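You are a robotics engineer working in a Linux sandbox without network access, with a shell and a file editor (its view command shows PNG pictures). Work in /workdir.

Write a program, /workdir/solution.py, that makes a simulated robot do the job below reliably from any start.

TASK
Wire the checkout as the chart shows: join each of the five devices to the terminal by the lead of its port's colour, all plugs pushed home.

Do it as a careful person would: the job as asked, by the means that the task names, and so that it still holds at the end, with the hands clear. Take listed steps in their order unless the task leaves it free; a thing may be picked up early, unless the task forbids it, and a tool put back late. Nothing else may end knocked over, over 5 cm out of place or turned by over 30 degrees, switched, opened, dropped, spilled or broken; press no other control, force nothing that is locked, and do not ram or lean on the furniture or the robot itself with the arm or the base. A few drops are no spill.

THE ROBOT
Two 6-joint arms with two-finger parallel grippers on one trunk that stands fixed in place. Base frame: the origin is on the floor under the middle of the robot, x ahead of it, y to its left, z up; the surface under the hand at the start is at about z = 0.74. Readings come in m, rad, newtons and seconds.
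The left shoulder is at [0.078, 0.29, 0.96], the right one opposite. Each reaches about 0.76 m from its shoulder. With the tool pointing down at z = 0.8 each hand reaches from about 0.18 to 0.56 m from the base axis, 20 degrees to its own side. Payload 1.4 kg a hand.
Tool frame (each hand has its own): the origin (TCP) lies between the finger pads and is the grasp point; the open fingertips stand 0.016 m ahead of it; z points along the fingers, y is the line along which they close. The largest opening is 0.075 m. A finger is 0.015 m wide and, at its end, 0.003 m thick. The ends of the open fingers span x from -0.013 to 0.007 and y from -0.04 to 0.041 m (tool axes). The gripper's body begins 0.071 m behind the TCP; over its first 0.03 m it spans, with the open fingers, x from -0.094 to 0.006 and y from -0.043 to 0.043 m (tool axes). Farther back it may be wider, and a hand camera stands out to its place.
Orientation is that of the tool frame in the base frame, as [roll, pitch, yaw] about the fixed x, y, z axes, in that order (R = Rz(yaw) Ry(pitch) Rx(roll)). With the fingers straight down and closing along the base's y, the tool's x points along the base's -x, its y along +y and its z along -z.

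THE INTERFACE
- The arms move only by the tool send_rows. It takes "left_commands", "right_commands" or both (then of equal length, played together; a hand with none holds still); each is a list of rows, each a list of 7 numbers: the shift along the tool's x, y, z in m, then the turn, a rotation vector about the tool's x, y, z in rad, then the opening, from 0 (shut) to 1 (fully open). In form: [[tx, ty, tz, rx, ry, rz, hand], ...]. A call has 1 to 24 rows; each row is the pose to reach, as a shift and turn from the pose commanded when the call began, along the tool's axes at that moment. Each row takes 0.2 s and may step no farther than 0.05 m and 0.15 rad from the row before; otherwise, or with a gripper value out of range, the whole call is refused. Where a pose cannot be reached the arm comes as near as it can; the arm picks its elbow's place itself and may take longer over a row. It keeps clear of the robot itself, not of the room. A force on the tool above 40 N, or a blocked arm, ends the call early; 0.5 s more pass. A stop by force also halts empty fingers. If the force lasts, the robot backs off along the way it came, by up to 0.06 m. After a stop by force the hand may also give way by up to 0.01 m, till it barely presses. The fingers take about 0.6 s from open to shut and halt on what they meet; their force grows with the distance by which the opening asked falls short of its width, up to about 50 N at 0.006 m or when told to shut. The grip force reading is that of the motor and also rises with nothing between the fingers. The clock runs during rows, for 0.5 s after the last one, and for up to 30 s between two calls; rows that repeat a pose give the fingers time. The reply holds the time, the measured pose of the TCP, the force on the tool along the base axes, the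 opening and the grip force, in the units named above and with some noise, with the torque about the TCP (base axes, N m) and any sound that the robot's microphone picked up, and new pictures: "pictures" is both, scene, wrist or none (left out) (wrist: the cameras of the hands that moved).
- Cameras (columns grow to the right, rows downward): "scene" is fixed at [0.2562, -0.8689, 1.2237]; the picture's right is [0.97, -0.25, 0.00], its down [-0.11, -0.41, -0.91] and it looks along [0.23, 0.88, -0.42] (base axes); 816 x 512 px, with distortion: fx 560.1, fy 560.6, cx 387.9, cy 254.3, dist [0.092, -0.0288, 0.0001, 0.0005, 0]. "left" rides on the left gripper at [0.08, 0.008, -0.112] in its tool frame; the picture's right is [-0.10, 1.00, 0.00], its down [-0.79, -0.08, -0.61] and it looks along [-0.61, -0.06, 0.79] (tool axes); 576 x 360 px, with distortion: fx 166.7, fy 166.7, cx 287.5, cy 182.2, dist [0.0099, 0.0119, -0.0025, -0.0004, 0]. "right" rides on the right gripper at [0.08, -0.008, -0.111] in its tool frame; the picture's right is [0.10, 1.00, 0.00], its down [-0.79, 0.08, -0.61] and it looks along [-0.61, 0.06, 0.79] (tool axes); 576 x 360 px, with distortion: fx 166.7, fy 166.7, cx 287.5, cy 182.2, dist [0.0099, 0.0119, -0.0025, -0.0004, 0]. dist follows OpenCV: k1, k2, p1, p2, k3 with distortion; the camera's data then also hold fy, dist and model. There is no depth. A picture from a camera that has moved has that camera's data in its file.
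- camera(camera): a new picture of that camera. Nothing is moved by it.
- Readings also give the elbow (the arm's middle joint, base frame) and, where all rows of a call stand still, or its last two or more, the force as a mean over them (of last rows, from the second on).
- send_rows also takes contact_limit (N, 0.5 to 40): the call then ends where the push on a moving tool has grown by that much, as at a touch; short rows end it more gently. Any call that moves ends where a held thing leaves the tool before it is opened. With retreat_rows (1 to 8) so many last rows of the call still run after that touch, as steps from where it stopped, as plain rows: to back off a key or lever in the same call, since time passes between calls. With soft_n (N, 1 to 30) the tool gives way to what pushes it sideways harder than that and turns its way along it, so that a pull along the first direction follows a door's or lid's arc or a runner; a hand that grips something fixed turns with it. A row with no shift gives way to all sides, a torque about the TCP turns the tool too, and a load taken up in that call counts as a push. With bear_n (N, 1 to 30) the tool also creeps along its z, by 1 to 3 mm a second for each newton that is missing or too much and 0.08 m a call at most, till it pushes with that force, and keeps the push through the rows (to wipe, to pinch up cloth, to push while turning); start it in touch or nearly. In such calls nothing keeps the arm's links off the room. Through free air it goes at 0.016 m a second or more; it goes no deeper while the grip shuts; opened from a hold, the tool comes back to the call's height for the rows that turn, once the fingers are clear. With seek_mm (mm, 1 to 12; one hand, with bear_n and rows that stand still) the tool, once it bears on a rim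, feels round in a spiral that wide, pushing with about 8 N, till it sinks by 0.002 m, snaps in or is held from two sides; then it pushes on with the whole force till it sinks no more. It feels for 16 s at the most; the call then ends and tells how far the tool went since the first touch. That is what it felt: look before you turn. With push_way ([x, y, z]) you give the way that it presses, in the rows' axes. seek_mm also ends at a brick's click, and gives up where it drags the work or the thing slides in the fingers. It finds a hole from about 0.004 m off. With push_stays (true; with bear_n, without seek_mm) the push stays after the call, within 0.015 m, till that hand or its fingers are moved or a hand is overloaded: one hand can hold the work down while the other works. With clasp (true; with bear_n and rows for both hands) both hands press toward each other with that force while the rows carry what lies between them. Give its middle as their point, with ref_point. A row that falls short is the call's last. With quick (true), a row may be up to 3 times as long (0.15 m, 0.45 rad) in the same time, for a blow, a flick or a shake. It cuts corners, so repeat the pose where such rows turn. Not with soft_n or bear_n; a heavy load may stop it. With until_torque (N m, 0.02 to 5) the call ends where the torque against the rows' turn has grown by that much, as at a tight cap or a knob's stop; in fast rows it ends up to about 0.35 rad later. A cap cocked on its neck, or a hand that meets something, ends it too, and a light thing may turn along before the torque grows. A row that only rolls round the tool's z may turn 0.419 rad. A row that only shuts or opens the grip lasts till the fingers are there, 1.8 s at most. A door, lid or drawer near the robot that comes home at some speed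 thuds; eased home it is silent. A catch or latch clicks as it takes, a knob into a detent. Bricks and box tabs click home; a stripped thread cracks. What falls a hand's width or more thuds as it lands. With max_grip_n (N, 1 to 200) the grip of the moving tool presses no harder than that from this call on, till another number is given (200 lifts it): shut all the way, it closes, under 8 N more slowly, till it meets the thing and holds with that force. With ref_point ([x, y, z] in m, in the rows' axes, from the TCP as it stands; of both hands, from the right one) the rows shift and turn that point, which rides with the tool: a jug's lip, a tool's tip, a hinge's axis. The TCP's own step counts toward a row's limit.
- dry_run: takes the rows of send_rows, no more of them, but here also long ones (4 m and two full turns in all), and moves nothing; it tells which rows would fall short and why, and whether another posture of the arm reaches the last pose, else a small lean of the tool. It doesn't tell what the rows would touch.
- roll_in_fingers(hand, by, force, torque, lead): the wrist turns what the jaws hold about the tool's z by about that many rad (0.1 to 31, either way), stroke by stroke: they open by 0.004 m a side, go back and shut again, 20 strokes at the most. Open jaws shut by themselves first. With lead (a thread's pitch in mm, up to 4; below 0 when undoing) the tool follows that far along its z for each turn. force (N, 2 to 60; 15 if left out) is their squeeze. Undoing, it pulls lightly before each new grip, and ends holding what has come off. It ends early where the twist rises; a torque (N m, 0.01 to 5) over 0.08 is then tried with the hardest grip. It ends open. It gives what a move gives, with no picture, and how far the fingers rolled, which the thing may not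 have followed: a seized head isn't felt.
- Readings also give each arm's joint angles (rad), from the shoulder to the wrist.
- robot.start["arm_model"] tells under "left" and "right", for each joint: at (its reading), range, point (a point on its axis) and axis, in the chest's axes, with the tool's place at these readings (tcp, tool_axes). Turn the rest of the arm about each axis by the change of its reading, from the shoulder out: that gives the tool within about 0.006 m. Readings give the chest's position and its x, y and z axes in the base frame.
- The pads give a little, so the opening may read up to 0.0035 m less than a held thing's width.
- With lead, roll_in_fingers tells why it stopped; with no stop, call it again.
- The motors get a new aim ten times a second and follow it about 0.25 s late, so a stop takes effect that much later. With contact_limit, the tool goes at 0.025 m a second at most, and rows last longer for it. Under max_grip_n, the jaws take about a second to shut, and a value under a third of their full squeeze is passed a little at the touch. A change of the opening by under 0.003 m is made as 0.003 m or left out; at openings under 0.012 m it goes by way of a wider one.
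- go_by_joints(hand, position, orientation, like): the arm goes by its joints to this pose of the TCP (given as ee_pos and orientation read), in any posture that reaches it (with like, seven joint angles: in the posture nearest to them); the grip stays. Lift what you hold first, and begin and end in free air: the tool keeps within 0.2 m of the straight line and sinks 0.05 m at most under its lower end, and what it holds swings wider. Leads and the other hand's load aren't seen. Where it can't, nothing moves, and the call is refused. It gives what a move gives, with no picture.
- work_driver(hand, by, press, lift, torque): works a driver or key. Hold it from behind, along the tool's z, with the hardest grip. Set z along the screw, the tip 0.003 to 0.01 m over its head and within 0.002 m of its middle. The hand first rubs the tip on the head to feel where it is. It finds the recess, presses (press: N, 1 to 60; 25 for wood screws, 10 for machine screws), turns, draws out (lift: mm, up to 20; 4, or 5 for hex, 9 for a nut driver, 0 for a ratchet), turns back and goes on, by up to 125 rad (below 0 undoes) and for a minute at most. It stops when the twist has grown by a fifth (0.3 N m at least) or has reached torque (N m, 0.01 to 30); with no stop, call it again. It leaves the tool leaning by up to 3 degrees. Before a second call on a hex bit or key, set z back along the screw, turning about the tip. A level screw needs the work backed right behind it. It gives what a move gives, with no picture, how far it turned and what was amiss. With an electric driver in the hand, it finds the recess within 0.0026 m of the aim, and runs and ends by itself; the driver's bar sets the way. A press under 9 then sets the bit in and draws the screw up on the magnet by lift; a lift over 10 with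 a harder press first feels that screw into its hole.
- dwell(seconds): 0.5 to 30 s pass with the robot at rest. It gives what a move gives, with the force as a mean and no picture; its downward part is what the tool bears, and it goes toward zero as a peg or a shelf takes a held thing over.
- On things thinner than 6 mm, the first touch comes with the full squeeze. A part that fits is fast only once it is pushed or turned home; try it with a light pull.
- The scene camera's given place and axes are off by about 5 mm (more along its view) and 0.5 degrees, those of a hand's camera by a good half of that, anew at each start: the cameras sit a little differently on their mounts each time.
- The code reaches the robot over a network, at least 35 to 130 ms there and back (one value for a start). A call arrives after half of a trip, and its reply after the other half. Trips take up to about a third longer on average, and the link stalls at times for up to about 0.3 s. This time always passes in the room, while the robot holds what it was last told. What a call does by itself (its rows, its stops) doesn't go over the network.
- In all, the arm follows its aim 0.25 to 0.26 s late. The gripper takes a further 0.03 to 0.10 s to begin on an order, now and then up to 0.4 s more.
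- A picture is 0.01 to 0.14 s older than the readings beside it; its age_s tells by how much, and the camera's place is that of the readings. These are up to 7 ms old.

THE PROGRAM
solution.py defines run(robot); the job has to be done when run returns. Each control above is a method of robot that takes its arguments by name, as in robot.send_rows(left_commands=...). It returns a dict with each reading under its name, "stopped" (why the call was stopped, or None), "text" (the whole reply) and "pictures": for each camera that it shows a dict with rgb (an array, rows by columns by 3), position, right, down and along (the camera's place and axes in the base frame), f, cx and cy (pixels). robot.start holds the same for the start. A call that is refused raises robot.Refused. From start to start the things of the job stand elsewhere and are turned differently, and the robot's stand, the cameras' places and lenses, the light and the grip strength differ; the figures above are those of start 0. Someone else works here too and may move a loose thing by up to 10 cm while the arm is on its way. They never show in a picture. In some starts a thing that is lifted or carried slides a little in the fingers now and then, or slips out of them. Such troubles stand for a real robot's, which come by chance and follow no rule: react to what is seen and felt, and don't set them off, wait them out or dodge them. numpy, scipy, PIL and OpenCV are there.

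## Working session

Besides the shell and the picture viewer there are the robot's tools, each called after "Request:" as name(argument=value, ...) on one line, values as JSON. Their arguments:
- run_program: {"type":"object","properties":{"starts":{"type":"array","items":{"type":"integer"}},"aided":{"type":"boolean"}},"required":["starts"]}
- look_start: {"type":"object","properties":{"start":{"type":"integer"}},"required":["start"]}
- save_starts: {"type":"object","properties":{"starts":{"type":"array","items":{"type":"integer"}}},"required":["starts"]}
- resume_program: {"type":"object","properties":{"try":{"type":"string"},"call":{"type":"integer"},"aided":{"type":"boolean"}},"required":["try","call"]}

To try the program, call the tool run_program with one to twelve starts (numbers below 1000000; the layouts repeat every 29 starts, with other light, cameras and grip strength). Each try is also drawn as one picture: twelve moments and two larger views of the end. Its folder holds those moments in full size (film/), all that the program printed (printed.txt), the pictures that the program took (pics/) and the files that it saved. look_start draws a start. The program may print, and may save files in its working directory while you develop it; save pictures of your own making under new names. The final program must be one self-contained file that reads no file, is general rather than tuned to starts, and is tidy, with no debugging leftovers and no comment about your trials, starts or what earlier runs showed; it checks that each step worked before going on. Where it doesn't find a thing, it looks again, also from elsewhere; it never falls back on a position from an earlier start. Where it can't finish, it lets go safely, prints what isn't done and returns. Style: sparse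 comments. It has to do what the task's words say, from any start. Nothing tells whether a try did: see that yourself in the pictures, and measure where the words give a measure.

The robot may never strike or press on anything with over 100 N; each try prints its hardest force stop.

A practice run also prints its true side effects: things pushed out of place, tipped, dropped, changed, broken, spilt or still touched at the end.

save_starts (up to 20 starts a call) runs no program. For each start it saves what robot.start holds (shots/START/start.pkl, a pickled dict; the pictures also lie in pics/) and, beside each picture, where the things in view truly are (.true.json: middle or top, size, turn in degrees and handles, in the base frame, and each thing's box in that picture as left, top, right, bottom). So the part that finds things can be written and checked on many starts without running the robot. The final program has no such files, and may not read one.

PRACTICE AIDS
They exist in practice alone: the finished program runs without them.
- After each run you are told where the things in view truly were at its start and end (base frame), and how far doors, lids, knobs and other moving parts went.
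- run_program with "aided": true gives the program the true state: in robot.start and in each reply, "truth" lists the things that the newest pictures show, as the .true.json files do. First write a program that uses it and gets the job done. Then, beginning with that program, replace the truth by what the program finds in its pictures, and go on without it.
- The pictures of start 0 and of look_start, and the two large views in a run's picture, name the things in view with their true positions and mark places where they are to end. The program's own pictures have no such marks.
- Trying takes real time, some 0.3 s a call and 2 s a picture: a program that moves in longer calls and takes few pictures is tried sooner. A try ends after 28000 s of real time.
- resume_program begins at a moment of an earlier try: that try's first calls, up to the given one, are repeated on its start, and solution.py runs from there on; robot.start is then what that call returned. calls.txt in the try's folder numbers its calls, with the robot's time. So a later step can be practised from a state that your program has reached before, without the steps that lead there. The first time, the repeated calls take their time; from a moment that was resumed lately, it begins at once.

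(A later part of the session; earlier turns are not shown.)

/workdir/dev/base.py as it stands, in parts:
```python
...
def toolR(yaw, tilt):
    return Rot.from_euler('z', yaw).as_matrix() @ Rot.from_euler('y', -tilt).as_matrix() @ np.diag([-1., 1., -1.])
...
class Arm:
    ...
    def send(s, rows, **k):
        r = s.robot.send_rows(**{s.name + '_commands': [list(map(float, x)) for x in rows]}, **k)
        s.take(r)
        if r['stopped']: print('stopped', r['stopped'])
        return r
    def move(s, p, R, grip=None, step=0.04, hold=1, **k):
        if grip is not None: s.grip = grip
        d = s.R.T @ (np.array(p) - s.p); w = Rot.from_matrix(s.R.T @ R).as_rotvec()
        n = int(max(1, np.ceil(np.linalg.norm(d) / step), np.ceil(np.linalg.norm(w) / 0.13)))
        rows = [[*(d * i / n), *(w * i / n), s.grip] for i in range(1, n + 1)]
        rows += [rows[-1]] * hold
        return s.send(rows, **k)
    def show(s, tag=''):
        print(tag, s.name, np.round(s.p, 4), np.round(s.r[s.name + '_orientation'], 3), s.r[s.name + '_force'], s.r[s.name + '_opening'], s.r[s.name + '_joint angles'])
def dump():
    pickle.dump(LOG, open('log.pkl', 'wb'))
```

```bash
cd /workdir; cat > dev/sheet.py <<'EOF'
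import sys, cv2, numpy as np
# sheet.py out cols scale [crop x0,y0,x1,y1] files...
out, cols, sc = sys.argv[1], int(sys.argv[2]), float(sys.argv[3])
fs = sys.argv[4:]; crop = None
if fs[0].count(',') == 3: crop = list(map(int, fs[0].split(','))); fs = fs[1:]
ims = []
for f in fs:
    im = cv2.imread(f)
    if crop: im = im[crop[1]:crop[3], crop[0]:crop[2]]
    im = cv2.resize(im, None, fx=sc, fy=sc, interpolation=cv2.INTER_CUBIC if sc > 1 else cv2.INTER_AREA)
    if ims and im.shape != ims[0].shape: im = cv2.resize(im, ims[0].shape[1::-1])
    cv2.putText(im, f.split('/')[-1][:-4], (4, 14), 0, 0.5, (0, 255, 255), 1); ims.append(im)
while len(ims) % cols: ims.append(ims[0] * 0)
cv2.imwrite(out, np.vstack([np.hstack(ims[i:i + cols]) for i in range(0, len(ims), cols)]))
EOF
P=runs/004_start0/pics; python3 dev/sheet.py tmp/a.png 2 1.5 $P/003_right.png $P/005_right.png $P/007_right.png $P/009_right.png $P/011_right.png $P/013_right.png
```

```text
(no output)
```

View /workdir/tmp/a.png

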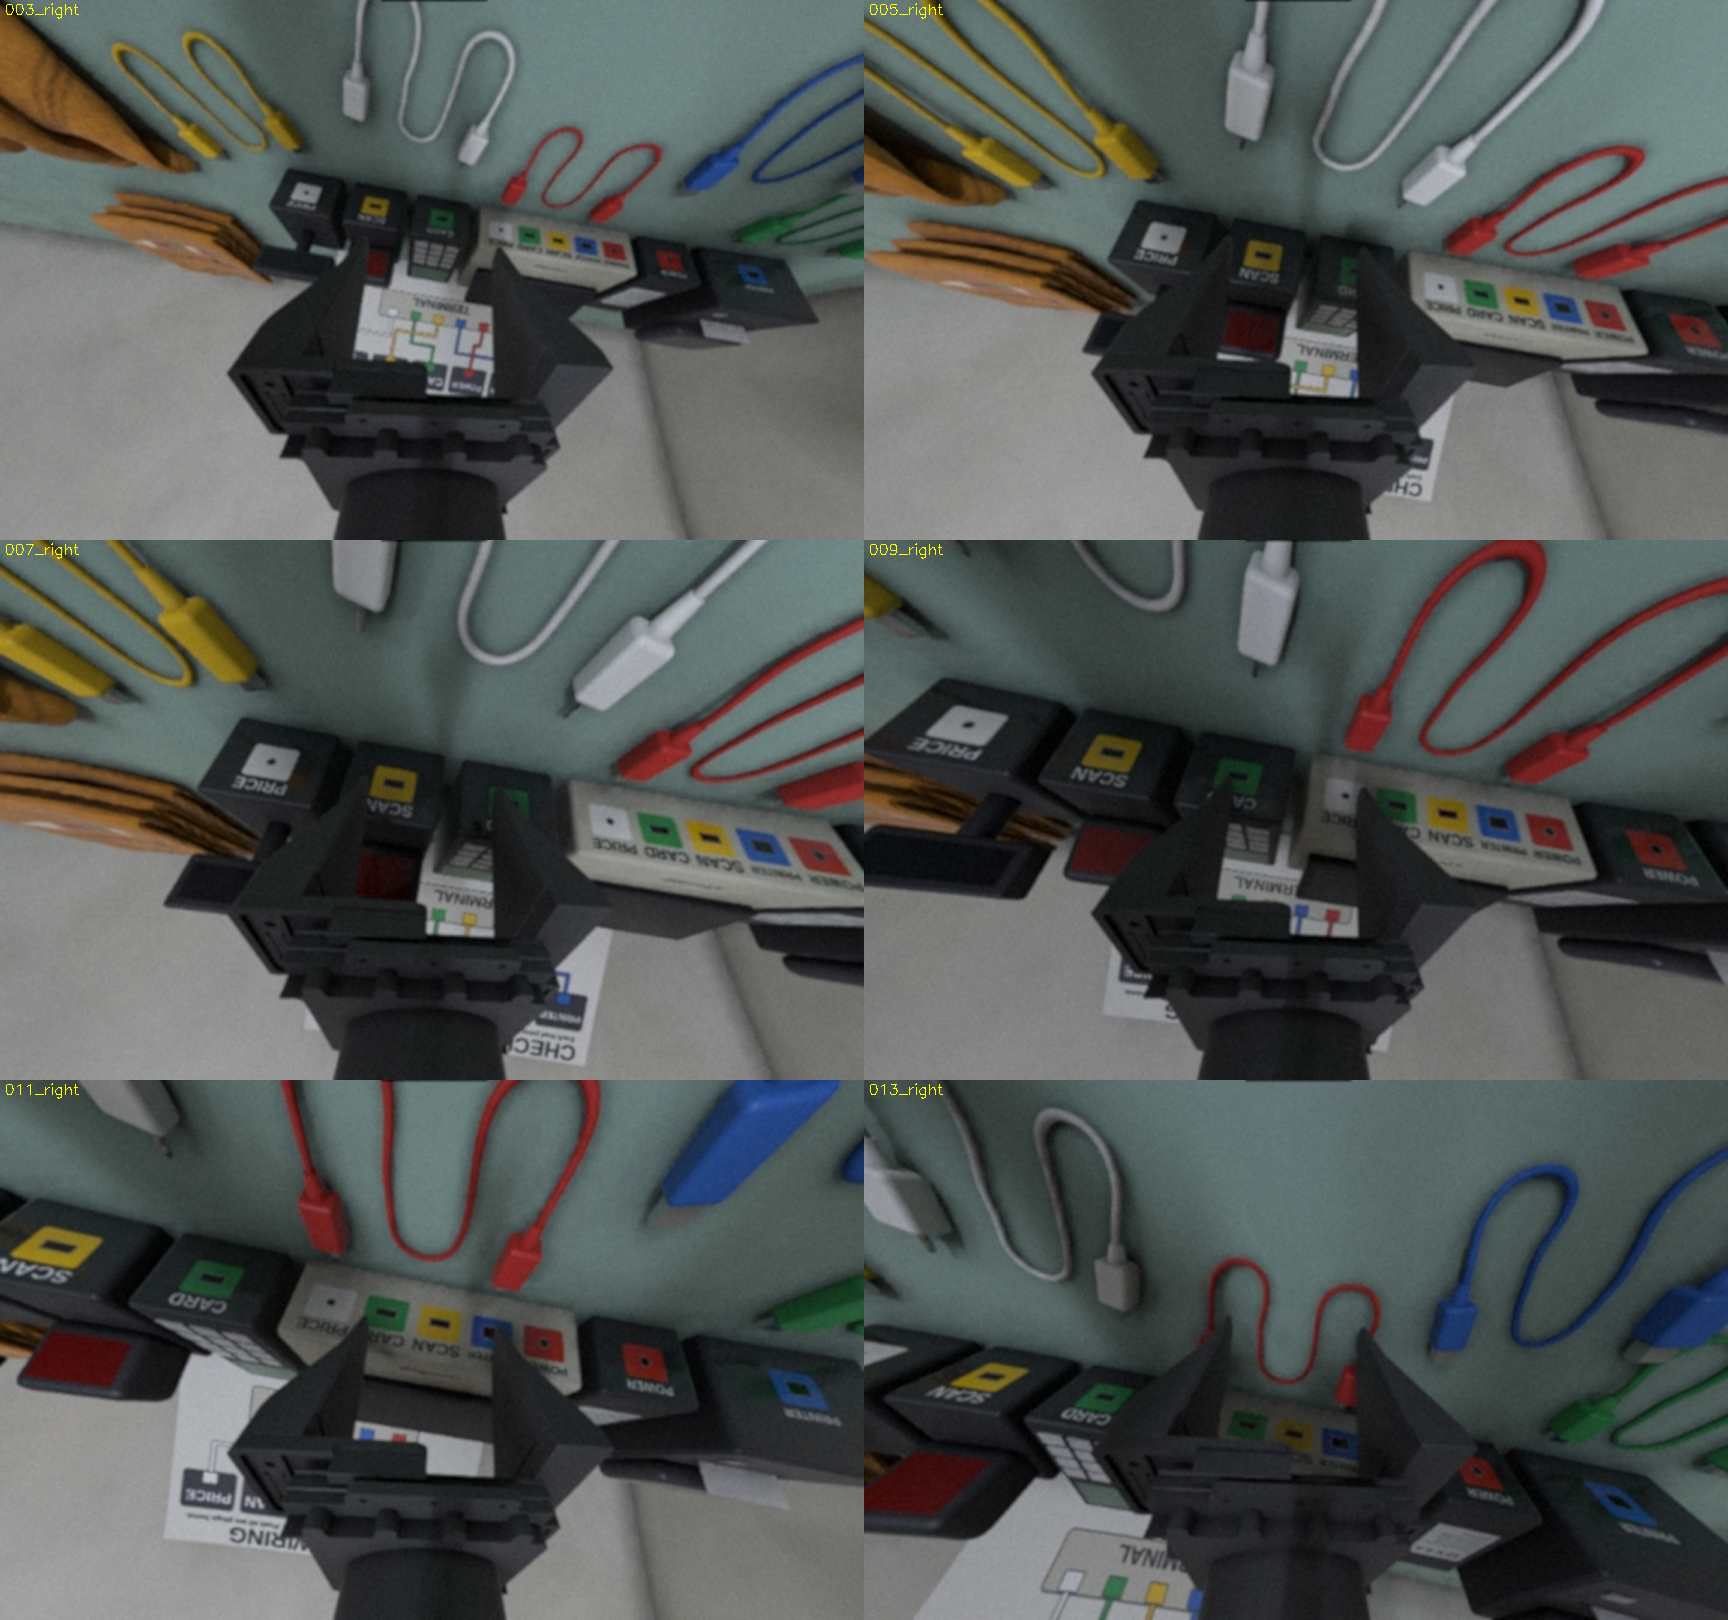

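```bash
cd /workdir; P=runs/004_start0/pics; python3 -c "
import cv2, numpy as np
a=cv2.imread('$P/023_left.png'); b=cv2.imread('$P/026_left.png'); c=cv2.imread('$P/009_right.png')
o=[cv2.resize(cv2.convertScaleAbs(x[20:250][::-1,::-1],alpha=1.4),None,fx=2.8,fy=2.8,interpolation=cv2.INTER_CUBIC) for x in (a,b)]
cv2.imwrite('tmp/a.png',np.vstack(o))
"
```

```text
(no output)
```

View /workdir/tmp/a.png

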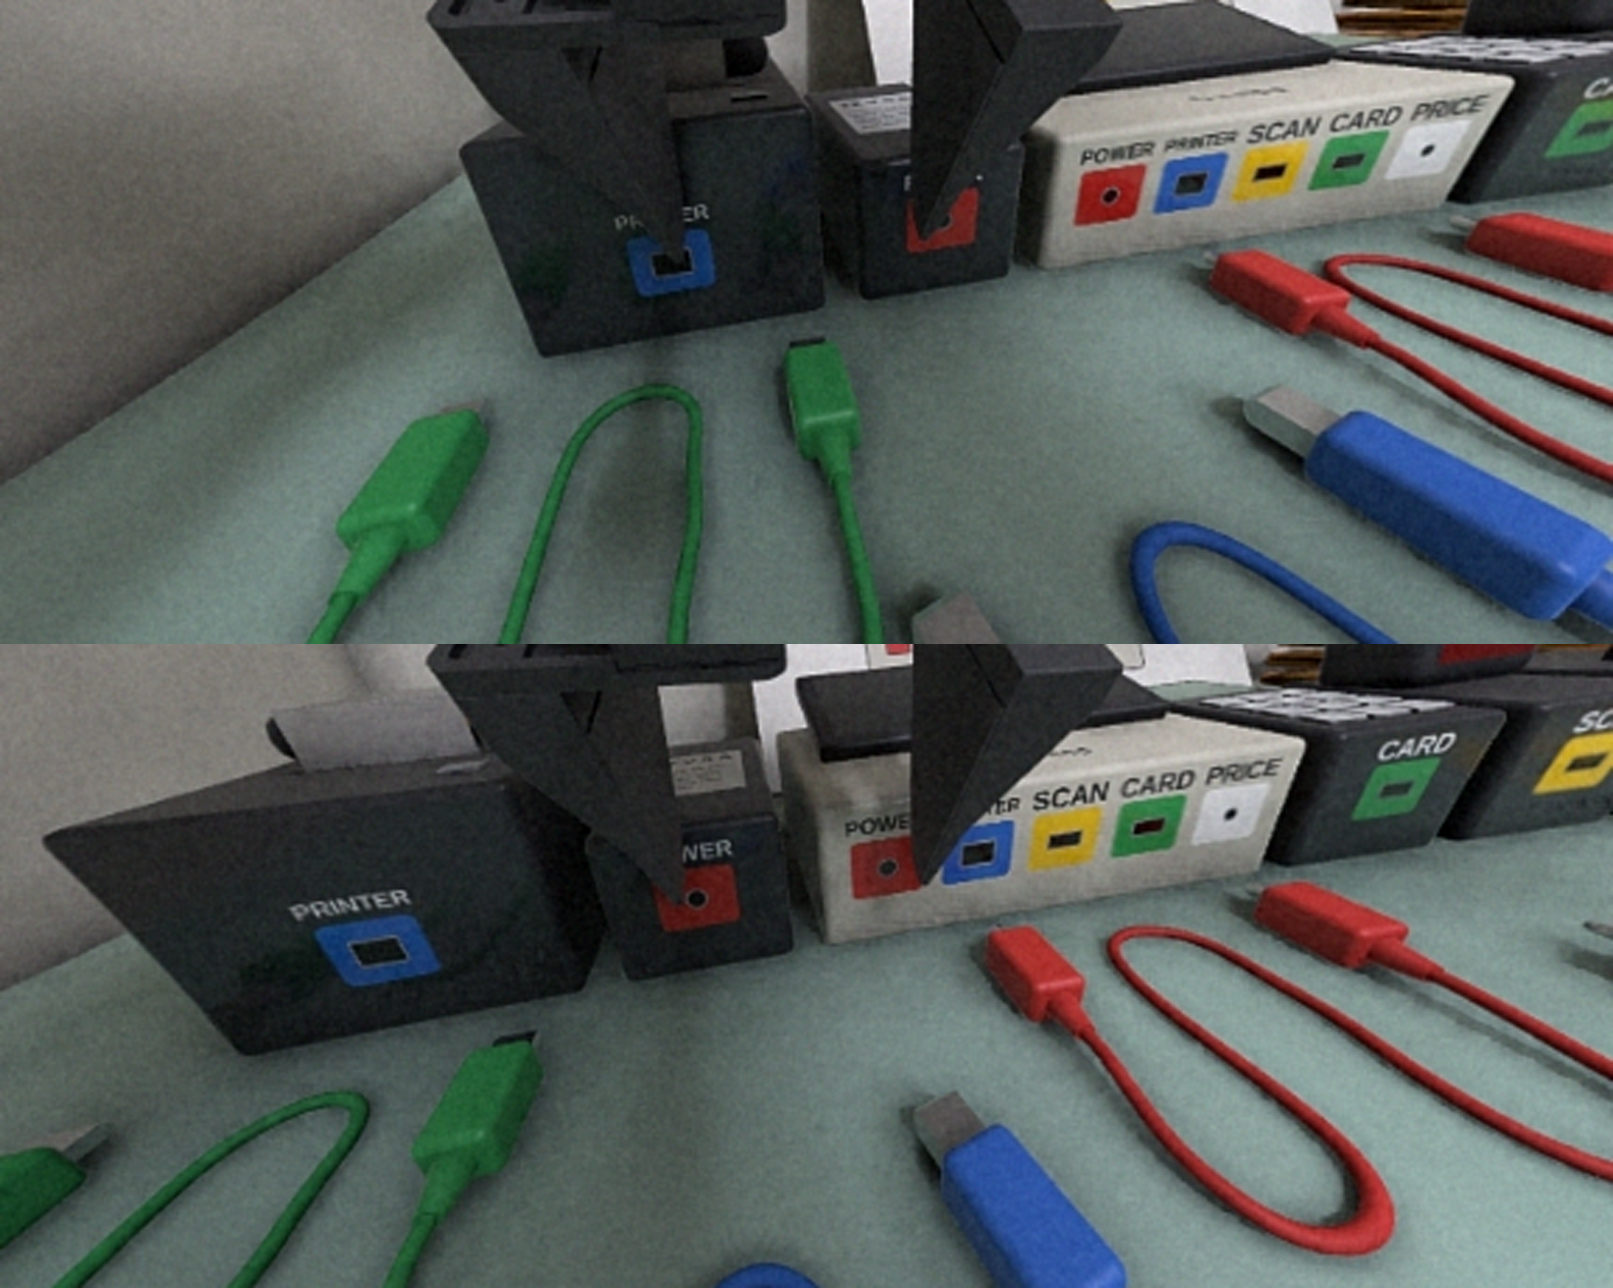

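```bash
cd /workdir; cat > dev/ba0.py <<'EOF'
import pickle, numpy as np, cv2
from scipy.optimize import least_squares
from scipy.spatial.transform import Rotation as Rot
from scipy import ndimage as ndi
LOG=pickle.load(open('runs/004_start0/log.pkl','rb'))
pics=[]
for r in LOG[2:]:
    for k,p in r.get('pictures',{}).items():
        if k!='scene' or not any(q[0]=='scene' for q in pics): pics.append((k,p,r))
def proj(p,X,R=None,c=None):
    if R is None: R=np.array([p['right'],p['down'],p['along']]); c=p['position']
    x=(X-c)@R.T; a=x[...,0]/x[...,2]; b=x[...,1]/x[...,2]; r2=a*a+b*b
    k1,k2,p1,p2,k3=p['dist']; g=1+k1*r2+k2*r2*r2
    return np.stack([p['f']*(a*g+2*p1*a*b+p2*(r2+2*a*a))+p['cx'],p['fy']*(b*g+p1*(r2+2*b*b)+2*p2*a*b)+p['cy']],-1)
if __name__=='__main__':
  for i,(k,p,r) in enumerate(pics):
    im=p['rgb'].astype(float); s=im.sum(2)+30
    R,G,B=[im[...,j]/s for j in range(3)]
    ms={'r':R-np.maximum(G,B)>0.25,'g':G-np.maximum(R,B)>0.13,'b':B-np.maximum(R,G)>0.13,'y':(np.minimum(R,G)-B>0.22)&(G>0.7*R)}
    out=[]
    for c,m in ms.items():
        f=ndi.binary_fill_holes(m); lab,n=ndi.label(f)
        for j in range(1,n+1):
            mm=lab==j; a=mm.sum(); h=(mm&~m).sum()
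            if a>40 and 3<h<0.5*a and a<1500: out.append((c,*np.round(ndi.center_of_mass(mm&~m)[::-1],1).tolist(),int(a)))
    print(i,k,np.round(p['position'],3),out)
  print(LOG[5]['truth'][:2] if isinstance(LOG[5]['truth'],list) else LOG[5]['truth'])
EOF
python3 dev/ba0.py
```

```text
0 scene [ 0.256 -0.869  1.224] []
1 right [ 0.276 -0.159  0.959] [('g', 294.3, 145.4, 134), ('g', 352.3, 156.4, 97), ('b', 390.0, 163.0, 116), ('b', 500.8, 182.2, 180), ('y', 249.9, 137.1, 138)]
2 right [ 0.339 -0.209  0.869] [('r', 493.6, 209.8, 254), ('g', 410.7, 195.6, 267), ('b', 465.3, 204.7, 298), ('y', 266.1, 170.0, 305), ('y', 438.6, 200.8, 258)]
3 right [ 0.376 -0.208  0.86 ] [('r', 258.5, 230.0, 507), ('g', 439.0, 192.6, 406), ('b', 508.2, 204.1, 470), ('y', 262.3, 162.4, 486), ('y', 474.3, 199.0, 398)]
4 right [ 0.377 -0.11   0.86 ] [('r', 456.5, 194.1, 413), ('r', 164.1, 204.0, 778), ('r', 528.1, 206.3, 473), ('b', 422.3, 188.1, 460), ('y', 165.0, 141.3, 568), ('y', 388.8, 182.3, 419)]
5 right [ 0.378 -0.006  0.861] [('r', 362.0, 174.9, 413), ('r', 429.5, 187.5, 516), ('g', 141.0, 132.3, 629), ('g', 257.0, 154.8, 467), ('b', 532.0, 205.7, 637), ('y', 38.8, 110.5, 939), ('y', 292.6, 161.8, 443)]
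6 right [ 0.371 -0.007  0.905] [('r', 408.2, 260.2, 367), ('g', 160.6, 211.1, 421), ('g', 256.0, 229.7, 307), ('b', 317.2, 242.2, 356), ('b', 502.6, 280.7, 585)]
7 right [ 0.323 -0.158  1.012] []
8 left [0.275 0.159 0.956] [('r', 286.9, 148.7, 131), ('r', 249.8, 155.2, 121), ('g', 196.8, 163.5, 112), ('b', 343.6, 138.5, 187), ('b', 231.9, 158.1, 129), ('y', 214.0, 160.7, 98), ('y', 109.8, 179.6, 81)]
9 left [0.338 0.209 0.869] [('r', 200.8, 188.1, 259), ('g', 129.4, 198.8, 234), ('b', 176.9, 191.7, 258), ('y', 153.7, 195.2, 222)]
10 left [0.378 0.208 0.859] [('r', 179.0, 179.5, 378), ('g', 93.7, 192.0, 321), ('b', 150.1, 183.9, 370), ('y', 122.3, 187.8, 312)]
11 left [0.378 0.11  0.86 ] [('r', 258.7, 169.7, 388), ('g', 165.2, 184.2, 378), ('b', 440.3, 139.5, 835), ('b', 226.2, 174.8, 412), ('y', 195.2, 179.5, 377)]
12 left [0.377 0.007 0.859] [('r', 439.8, 140.6, 739), ('r', 358.7, 154.3, 554), ('g', 158.6, 186.5, 369), ('b', 321.5, 160.4, 475), ('y', 286.3, 166.3, 441), ('y', 93.5, 196.5, 373)]
13 left [0.318 0.16  1.013] []
[{'name': 'blue lead', 'centre': [0.376, 0.122, 0.743], 'corners': [[0.358, 0.066, 0.744], [0.4, 0.072, 0.748], [0.373, 0.177, 0.748], [0.333, 0.162, 0.744]], 'top_z': 0.748}, {'name': 'blue plug', 'centre': [0.398, 0.183, 0.748], 'size': [0.018, 0.016, 0.054], 'yaw': -76.0, 'tilt': 90, 'foot_top_z': [0.74, 0.756]}]
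```

```bash
cd /workdir; cat > dev/ba1.py <<'EOF'
from ba0 import *
obs={1:{7:(294.3,145.4),5:(352.3,156.4),3:(390,163),0:(500.8,182.2),8:(249.9,137.1),9:(204.5,127.8),6:(333.7,153)},
2:{2:(493.6,209.8),5:(410.7,195.6),3:(465.3,204.7),8:(266.1,170.0),4:(438.6,200.8),9:(199.5,158),6:(384,191)},
3:{5:(439,192.6),3:(508.2,204.1),8:(262.3,162.4),4:(474.3,199),9:(180,147.5),6:(406.3,187.3)},
4:{2:(456.5,194.1),1:(528.1,206.3),3:(422.3,188.1),8:(165,141.3),4:(388.8,182.3),9:(69.3,122.5),6:(321,170.3)},
5:{2:(362,174.9),1:(429.5,187.5),7:(141,132.3),5:(257,154.8),0:(532,205.7),8:(38.8,110.5),4:(292.6,161.8),6:(220.3,147.7)},
6:{1:(408.2,260.2),7:(160.6,211.1),5:(256,229.7),3:(317.2,242.2),0:(502.6,280.7)},
8:{1:(286.9,148.7),2:(249.8,155.2),5:(196.8,163.5),0:(343.6,138.5),3:(231.9,158.1),4:(214,160.7),8:(109.8,179.6)},
9:{2:(200.8,188.1),5:(129.4,198.8),3:(176.9,191.7),4:(153.7,195.2)},
10:{2:(179,179.5),5:(93.7,192),3:(150.1,183.9),4:(122.3,187.8)},
11:{2:(258.7,169.7),5:(165.2,184.2),0:(440.3,139.5),3:(226.2,174.8),4:(195.2,179.5)},
12:{1:(439.8,140.6),2:(358.7,154.3),5:(254,171.5),7:(158.6,186.5),3:(321.5,160.4),4:(286.3,166.3),8:(93.5,196.5)}}
del obs[12][5]
def pose(i,x):
    k,p,r=pics[i]; a=x[30:36] if k=='right' else x[36:42]; e=x[42+6*i:48+6*i]
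    R=np.array([p['right'],p['down'],p['along']]); 
    return R@Rot.from_rotvec(a[:3]+e[:3]).as_matrix().T, p['position']+a[3:]+e[3:]
def res(x):
    P=x[:30].reshape(10,3); o=[]
    for i,ob in obs.items():
        R,c=pose(i,x); o.append(((proj(pics[i][1],P[list(ob)],R,c)-np.array(list(ob.values())))/0.4).ravel())
    o.append((x[30:42].reshape(2,6)/[.05,.05,.05,.008,.008,.008]).ravel())
    o.append((x[42:].reshape(-1,6)/[.01,.01,.01,.002,.002,.002]).ravel())
    return np.concatenate(o)
x=np.zeros(42+6*14); x[:30]=np.c_[np.full(10,.55),[.22,.13,.07,.04,.01,-.02,-.05,-.11,-.17,-.23],np.full(10,.77)].ravel()
s=least_squares(res,x,x_scale=0.01); x=s.x
np.set_printoptions(precision=4,suppress=True,linewidth=150)
print(s.cost); print(x[:30].reshape(10,3)); print(np.diff(x[:30].reshape(10,3),axis=0)); print(x[30:].reshape(-1,6))
im=pics[0][1]['rgb'][...,::-1].copy(); im=cv2.resize(im,None,fx=4,fy=4,interpolation=cv2.INTER_CUBIC)
for u in proj(pics[0][1],x[:30].reshape(10,3)): cv2.circle(im,tuple(np.round(u*4+1.5).astype(int)),2,(255,0,255),-1)
cv2.imwrite('tmp/a.png',im[700:1650,1400:2300])
EOF
PYTHONPATH=dev python3 dev/ba1.py
```

```text
Traceback (most recent call last):
  File "/workdir/dev/ba1.py", line 1, in <module>
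    from ba0 import *
  File "/workdir/dev/ba0.py", line 1, in <module>
    import pickle, numpy as np, cv2
ModuleNotFoundError: No module named 'cv2'
```

View /workdir/tmp/a.png

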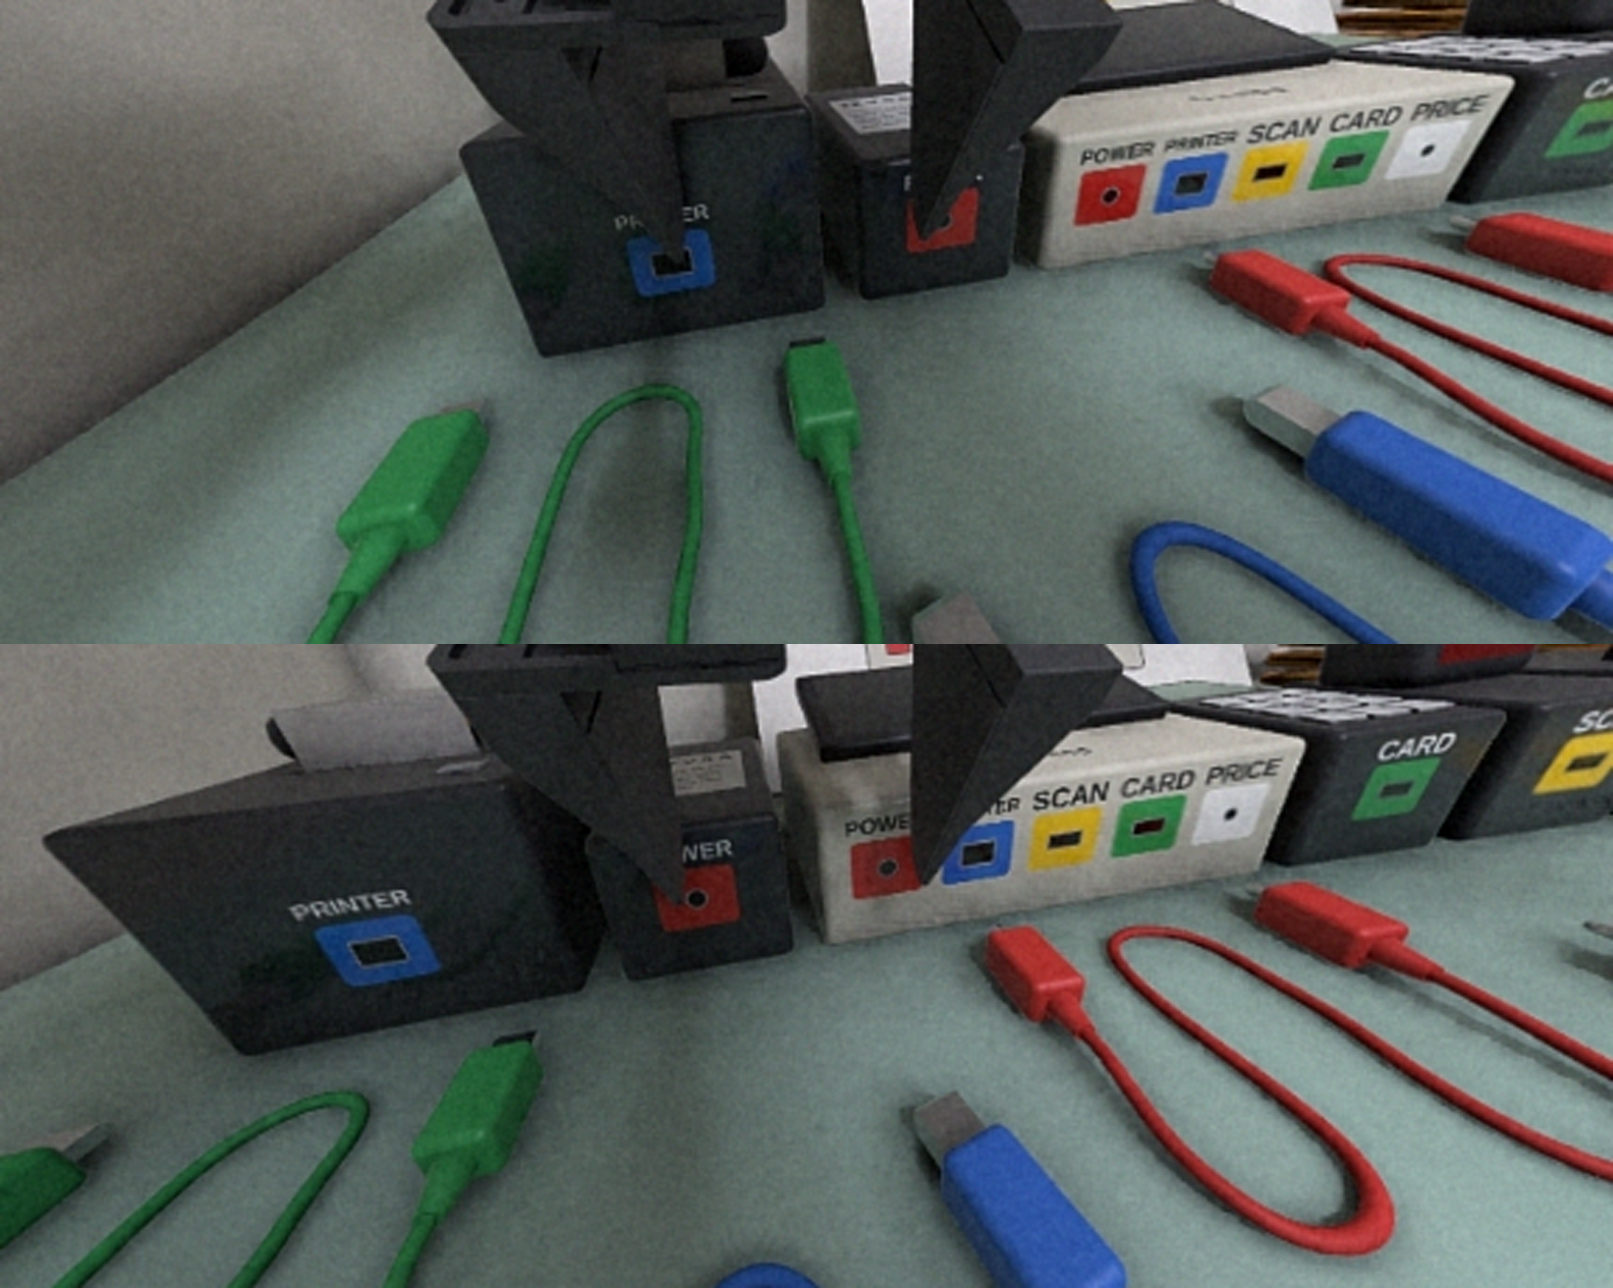

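```bash
cd /workdir; python3 dev/ba1.py
```

```text
52.60267387688509
[[ 0.5311  0.2417  0.7751]
 [ 0.5292  0.1386  0.774 ]
 [ 0.5285  0.067   0.7728]
 [ 0.5281  0.0303  0.7723]
 [ 0.5272 -0.006   0.7721]
 [ 0.5268 -0.0433  0.7713]
 [ 0.5263 -0.0795  0.7711]
 [ 0.5236 -0.1536  0.7713]
 [ 0.5219 -0.2343  0.7707]
 [ 0.5201 -0.3142  0.7699]]
[[-0.0019 -0.1031 -0.0011]
 [-0.0007 -0.0716 -0.0012]
 [-0.0004 -0.0367 -0.0006]
 [-0.0009 -0.0363 -0.0002]
 [-0.0004 -0.0373 -0.0008]
 [-0.0005 -0.0363 -0.0002]
 [-0.0027 -0.0741  0.0002]
 [-0.0018 -0.0807 -0.0006]
 [-0.0018 -0.0799 -0.0008]]
[[-0.0849  0.0279  0.0239  0.0004 -0.0085 -0.0008]
 [ 0.0492 -0.0053 -0.1026 -0.0004  0.0085  0.0008]
 [-0.      0.     -0.      0.      0.     -0.    ]
 [ 0.0038 -0.0157 -0.0069  0.0001 -0.0014  0.0025]
 [ 0.0083  0.0001 -0.0023  0.      0.0009 -0.    ]
 [ 0.009   0.0015 -0.0036  0.0003  0.0019 -0.0006]
 [-0.0006 -0.0071 -0.0085  0.0018 -0.0001  0.001 ]
 [-0.0067 -0.0138 -0.0085  0.0036  0.001   0.0018]
 [-0.0172  0.0361  0.0307 -0.0057 -0.0029 -0.0047]
 [-0.     -0.      0.      0.      0.      0.    ]
 [-0.0014  0.0012 -0.0051 -0.0008  0.0025  0.0003]
 [-0.0017 -0.0038 -0.0004  0.     -0.0008  0.0007]
 [-0.002  -0.0053 -0.0003  0.0003 -0.0009  0.0012]
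 [ 0.0019  0.0004  0.0014  0.0009 -0.     -0.0006]
 [ 0.0053  0.0074  0.0002 -0.0005 -0.0003 -0.0016]
 [ 0.     -0.     -0.     -0.     -0.      0.    ]]
```

```bash
cd /workdir; cat dev/base.py > solution.py; cat >> solution.py <<'EOF'
def run(robot):
    L, R = Arm(robot, 'left'), Arm(robot, 'right')
    print(robot.dry_run(left_commands=[[-0.1, 0, 0, 0, 0, 0, 1], [-0.5, 0, 0, 0, 0, 0, 1]]))
    print(robot.dry_run(left_commands=[[0, 0, 0, 0, 0, 0, 1]]))
    rng = np.random.default_rng(0)
    for A, B, sg in ((R, L, -1), (L, R, 1)):
        B.move([0.3, -sg * 0.35, 0.99], toolR(0, 0))
        A.move([0.38, sg * 0.15, 0.88], toolR(0, 0.5))
        for i in range(26):
            y = sg * rng.uniform(-0.08, 0.3)
            p = [rng.uniform(0.36, 0.47), y, rng.uniform(0.80, 0.87)]
            yaw = rng.uniform(-0.5, 0.5) - y
            Rt = toolR(yaw, rng.uniform(0.3, 0.7)) @ Rot.from_rotvec([rng.normal() * 0.08, 0, 0]).as_matrix()
            A.move(p, Rt, grip=0.0 if i % 3 else 0.5, hold=2, pictures='wrist')
        A.move([0.44, sg * 0.15, 0.82], toolR(0, 0.6), grip=0.3)
        A.move([0.44, sg * 0.15, 0.82], toolR(0, 0.6), pictures='both')
        for ax in ([0, 1, 0], [0, 0, 1], [1, 0, 0]):
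            for d in [1] * 6 + [-1] * 10 + [1] * 4:
                v = A.R.T @ np.array(ax) * 0.0015 * d
                r = A.send([[*v, 0, 0, 0, A.grip]] * 2)
                r['step'] = (ax, d)
                print(ax, d, end=' '); A.show()
    dump()
EOF
```

```text
(no output)
```

Request:
run_program(starts=[0,4], aided=true)

```text
start 0: the program ran to its end; ended at 235 s after 182 calls; force stops 0; side effects: none; picture: runs/005_start0/film.png
truly, at the start (base frame, m): blue lead middle [0.376, 0.122, 0.743]; blue plug middle [0.398, 0.183, 0.748], turned -76.0 degrees; blue plug middle [0.425, 0.079, 0.748], turned -75.0 degrees; red lead middle [0.451, -0.019, 0.743]; red plug middle [0.487, 0.035, 0.748], turned -91.0 degrees; red plug middle [0.486, -0.073, 0.748], turned -91.0 degrees; green lead middle [0.443, 0.257, 0.743]; green plug middle [0.478, 0.31, 0.748], turned -90.0 degrees; green plug middle [0.477, 0.202, 0.748], turned -90.0 degrees; yellow lead middle [0.455, -0.379, 0.743]; yellow plug middle [0.469, -0.317, 0.748], turned -70.0 degrees; yellow plug middle [0.506, -0.418, 0.748], turned -70.0 degrees; white lead middle [0.396, -0.177, 0.743]; white plug middle [0.443, -0.132, 0.748], turned -102.0 degrees; white plug middle [0.421, -0.238, 0.748], turned -102.0 degrees
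truly, at the end (base frame, m): blue lead middle [0.376, 0.122, 0.743]; blue plug middle [0.398, 0.183, 0.748], turned -76.0 degrees; blue plug middle [0.425, 0.079, 0.748], turned -75.0 degrees; red lead middle [0.451, -0.019, 0.743]; red plug middle [0.487, 0.035, 0.748], turned -91.0 degrees; red plug middle [0.486, -0.073, 0.748], turned -91.0 degrees; green lead middle [0.443, 0.257, 0.743]; green plug middle [0.478, 0.31, 0.748], turned -90.0 degrees; green plug middle [0.477, 0.202, 0.748], turned -90.0 degrees; yellow lead middle [0.455, -0.379, 0.743]; yellow plug middle [0.469, -0.317, 0.748], turned -70.0 degrees; yellow plug middle [0.506, -0.418, 0.748], turned -70.0 degrees; white lead middle [0.396, -0.177, 0.743]; white plug middle [0.443, -0.132, 0.748], turned -102.0 degrees; white plug middle [0.421, -0.238, 0.748], turned -102.0 degrees; orange t-shirt middle [0.461, -0.558, 0.766], its own corners (two of the hem, then the upper outer ends) [[0.468, -0.54, 0.741], [0.41, -0.574, 0.741], [0.374, -0.596, 0.745], [0.534, -0.492, 0.741]], the middle of its top edge [0.346, -0.558, 0.741], 24% lying open
-0.9] 0.022 [0.438, 0.375, 0.0, 2.117, 0.07, 1.819, 0.374]
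[1, 0, 0] 1  left [0.4427 0.1488 0.8247] [-3.131  0.625 -3.128] [-3.6, 0.5, 0.2] 0.022 [0.436, 0.377, 0.0, 2.114, 0.072, 1.819, 0.372]
[1, 0, 0] 1  left [0.4435 0.1495 0.8244] [-3.131  0.625 -3.128] [-4.4, 0.7, 1.1] 0.022 [0.435, 0.38, 0.0, 2.108, 0.072, 1.819, 0.372]
[1, 0, 0] 1  left [0.446  0.1497 0.8253] [-3.131  0.628 -3.126] [-4.7, 0.6, 0.3] 0.022 [0.433, 0.384, 0.0, 2.101, 0.073, 1.819, 0.368]
[1, 0, 0] 1  left [0.4475 0.1503 0.825 ] [-3.131  0.628 -3.128] [-4.0, 1.8, 0.6] 0.022 [0.429, 0.387, 0.0, 2.096, 0.073, 1.817, 0.367]
[1, 0, 0] -1  left [0.4475 0.1503 0.8251] [-3.131  0.628 -3.126] [-2.0, 1.1, 0.5] 0.022 [0.429, 0.387, 0.0, 2.096, 0.073, 1.817, 0.367]
[1, 0, 0] -1  left [0.4472 0.1497 0.8253] [-3.131  0.628 -3.128] [-0.6, -0.1, -0.7] 0.022 [0.431, 0.387, 0.0, 2.096, 0.073, 1.817, 0.367]
[1, 0, 0] -1  left [0.447  0.1493 0.8253] [-3.131  0.628 -3.129] [0.8, -1.2, -0.3] 0.022 [0.433, 0.387, 0.0, 2.096, 0.073, 1.817, 0.368]
[1, 0, 0] -1  left [0.4452 0.1499 0.8236] [-3.134  0.623 -3.131] [3.3, -0.6, 0.1] 0.022 [0.433, 0.387, 0.0, 2.101, 0.073, 1.817, 0.368]
[1, 0, 0] -1  left [0.443  0.1503 0.8222] [-3.138  0.619 -3.133] [2.9, -1.3, -0.7] 0.022 [0.435, 0.386, 0.0, 2.107, 0.073, 1.817, 0.368]
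[1, 0, 0] -1  left [0.4413 0.1515 0.8206] [-3.14   0.614 -3.134] [2.9, -1.4, -0.7] 0.022 [0.433, 0.386, 0.0, 2.114, 0.073, 1.817, 0.368]
[1, 0, 0] -1  left [0.4399 0.1513 0.8208] [-3.14   0.613 -3.136] [3.4, -1.1, -1.5] 0.022 [0.435, 0.382, 0.0, 2.117, 0.073, 1.817, 0.368]
[1, 0, 0] -1  left [0.4377 0.1519 0.8209] [-3.142  0.611 -3.136] [4.3, -1.7, -1.1] 0.022 [0.436, 0.377, 0.0, 2.126, 0.073, 1.819, 0.368]
[1, 0, 0] -1  left [0.4359 0.1524 0.8202] [ 3.14   0.609 -3.138] [3.9, 0.1, -1.6] 0.022 [0.436, 0.374, 0.0, 2.131, 0.073, 1.819, 0.368]
[1, 0, 0] -1  left [0.4342 0.1518 0.8197] [ 3.14   0.607 -3.14 ] [3.5, -0.9, -0.5] 0.022 [0.44, 0.372, 0.0, 2.136, 0.073, 1.819, 0.37]
[1, 0, 0] 1  left [0.4342 0.1517 0.8197] [ 3.14   0.606 -3.14 ] [1.8, 0.1, -1.7] 0.022 [0.44, 0.372, 0.0, 2.136, 0.073, 1.819, 0.37]
[1, 0, 0] 1  left [0.4343 0.1519 0.8197] [ 3.14   0.606 -3.14 ] [0.3, 0.1, -1.3] 0.022 [0.44, 0.372, 0.0, 2.136, 0.073, 1.819, 0.37]
[1, 0, 0] 1  left [0.4344 0.1521 0.8197] [ 3.14   0.607 -3.14 ] [-1.5, 0.5, -0.3] 0.022 [0.438, 0.372, 0.0, 2.135, 0.073, 1.819, 0.37]
[1, 0, 0] 1  left [0.4366 0.1514 0.8212] [-3.14   0.611 -3.138] [-1.8, 1.6, -0.6] 0.022 [0.438, 0.374, 0.0, 2.129, 0.073, 1.819, 0.37]

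start 4: the program ran to its end; ended at 238 s after 182 calls; force stops 0; side effects: none; picture: runs/005_start4/film.png
truly, at the start (base frame, m): blue lead middle [0.424, 0.132, 0.743]; blue plug middle [0.461, 0.185, 0.748], turned -91.0 degrees; blue plug middle [0.46, 0.077, 0.748], turned -90.0 degrees; red lead middle [0.455, -0.031, 0.743]; red plug middle [0.49, 0.023, 0.748], turned -90.0 degrees; red plug middle [0.49, -0.085, 0.748], turned -90.0 degrees; green lead middle [0.322, 0.167, 0.743]; green plug middle [0.361, 0.217, 0.748], turned -95.0 degrees; green plug middle [0.352, 0.11, 0.748], turned -95.0 degrees; yellow lead middle [0.41, -0.339, 0.743]; yellow plug middle [0.447, -0.287, 0.748], turned -94.0 degrees; yellow plug middle [0.441, -0.395, 0.748], turned -93.0 degrees; white lead middle [0.428, -0.189, 0.743]; white plug middle [0.449, -0.128, 0.748], turned -74.0 degrees; white plug middle [0.478, -0.231, 0.748], turned -74.0 degrees
truly, at the end (base frame, m): blue lead middle [0.424, 0.132, 0.743]; blue plug middle [0.461, 0.185, 0.748], turned -91.0 degrees; blue plug middle [0.46, 0.077, 0.748], turned -90.0 degrees; red lead middle [0.455, -0.031, 0.743]; red plug middle [0.49, 0.023, 0.748], turned -90.0 degrees; red plug middle [0.49, -0.085, 0.748], turned -90.0 degrees; green lead middle [0.322, 0.167, 0.743]; green plug middle [0.361, 0.217, 0.748], turned -95.0 degrees; green plug middle [0.352, 0.11, 0.748], turned -95.0 degrees; yellow lead middle [0.41, -0.339, 0.743]; yellow plug middle [0.447, -0.287, 0.748], turned -94.0 degrees; yellow plug middle [0.441, -0.395, 0.748], turned -93.0 degrees; white lead middle [0.428, -0.189, 0.743]; white plug middle [0.449, -0.128, 0.748], turned -74.0 degrees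; white plug middle [0.478, -0.231, 0.748], turned -74.0 degrees; orange t-shirt middle [0.461, -0.558, 0.766], its own corners (two of the hem, then the upper outer ends) [[0.469, -0.54, 0.741], [0.41, -0.574, 0.741], [0.374, -0.596, 0.745], [0.534, -0.492, 0.741]], the middle of its top edge [0.346, -0.558, 0.741], 24% lying open
36] [-3.0, 1.9, 0.6] 0.022 [0.449, 0.387, 0.0, 2.096, 0.093, 1.829, 0.38]
[1, 0, 0] 1  left [0.4429 0.1465 0.8244] [ 3.14   0.618 -3.135] [-3.8, 1.3, -0.3] 0.022 [0.447, 0.387, 0.0, 2.094, 0.091, 1.829, 0.377]
[1, 0, 0] 1  left [0.4451 0.1457 0.8258] [ 3.142  0.623 -3.134] [-4.3, 1.6, -0.1] 0.022 [0.445, 0.389, 0.0, 2.086, 0.093, 1.829, 0.377]
[1, 0, 0] 1  left [0.4469 0.1467 0.8259] [ 3.142  0.623 -3.134] [-4.2, 1.6, 0.8] 0.022 [0.442, 0.393, 0.0, 2.079, 0.096, 1.827, 0.374]
[1, 0, 0] 1  left [0.4487 0.1459 0.8262] [ 3.142  0.625 -3.134] [-3.8, 1.2, 0.5] 0.022 [0.442, 0.398, 0.0, 2.073, 0.096, 1.827, 0.374]
[1, 0, 0] -1  left [0.4487 0.1459 0.8263] [ 3.142  0.625 -3.134] [-3.2, 0.6, 0.6] 0.022 [0.442, 0.398, 0.0, 2.073, 0.096, 1.827, 0.374]
[1, 0, 0] -1  left [0.4485 0.1455 0.8264] [ 3.142  0.625 -3.134] [-0.2, -0.3, 0.7] 0.022 [0.443, 0.396, 0.0, 2.073, 0.096, 1.827, 0.374]
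[1, 0, 0] -1  left [0.4485 0.1455 0.8264] [ 3.142  0.625 -3.134] [-0.6, -0.8, 0.3] 0.022 [0.443, 0.398, 0.0, 2.073, 0.096, 1.827, 0.374]
[1, 0, 0] -1  left [0.4477 0.1454 0.8259] [ 3.142  0.623 -3.137] [2.3, -1.2, -0.3] 0.022 [0.443, 0.396, 0.0, 2.075, 0.096, 1.827, 0.374]
[1, 0, 0] -1  left [0.4452 0.146  0.8241] [ 3.138  0.618 -3.14 ] [3.1, -1.2, -1.1] 0.022 [0.445, 0.396, 0.0, 2.082, 0.096, 1.827, 0.374]
[1, 0, 0] -1  left [0.4426 0.1464 0.822 ] [ 3.135  0.611 -3.141] [3.5, -2.1, -1.3] 0.022 [0.447, 0.396, 0.0, 2.089, 0.096, 1.827, 0.374]
[1, 0, 0] -1  left [0.4413 0.1469 0.8211] [3.133 0.607 3.14 ] [3.7, -1.0, -1.2] 0.022 [0.447, 0.396, 0.0, 2.093, 0.096, 1.827, 0.374]
[1, 0, 0] -1  left [0.4383 0.1473 0.8209] [3.131 0.606 3.14 ] [3.6, -1.8, -1.1] 0.022 [0.45, 0.389, 0.0, 2.103, 0.096, 1.829, 0.377]
[1, 0, 0] -1  left [0.4367 0.1468 0.8209] [3.133 0.604 3.138] [3.9, -1.6, -1.8] 0.022 [0.452, 0.384, 0.0, 2.108, 0.096, 1.829, 0.379]
[1, 0, 0] -1  left [0.4349 0.1478 0.8214] [3.131 0.604 3.138] [2.2, -2.1, -1.6] 0.022 [0.452, 0.379, 0.0, 2.115, 0.096, 1.829, 0.379]
[1, 0, 0] 1  left [0.435  0.1479 0.8213] [3.131 0.604 3.138] [1.2, 0.4, -1.3] 0.022 [0.452, 0.379, 0.0, 2.115, 0.096, 1.829, 0.377]
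[1, 0, 0] 1  left [0.435  0.1479 0.8213] [3.131 0.604 3.138] [-0.1, 0.8, -0.7] 0.022 [0.45, 0.379, 0.0, 2.115, 0.096, 1.829, 0.377]
[1, 0, 0] 1  left [0.4357 0.1487 0.8215] [3.133 0.604 3.14 ] [1.6, -0.5, 0.0] 0.022 [0.449, 0.379, 0.0, 2.114, 0.096, 1.827, 0.377]
[1, 0, 0] 1  left [0.4381 0.1473 0.8234] [3.136 0.609 3.141] [-2.8, 1.9, -0.1] 0.022 [0.449, 0.38, 0.0, 2.107, 0.096, 1.827, 0.377]
```

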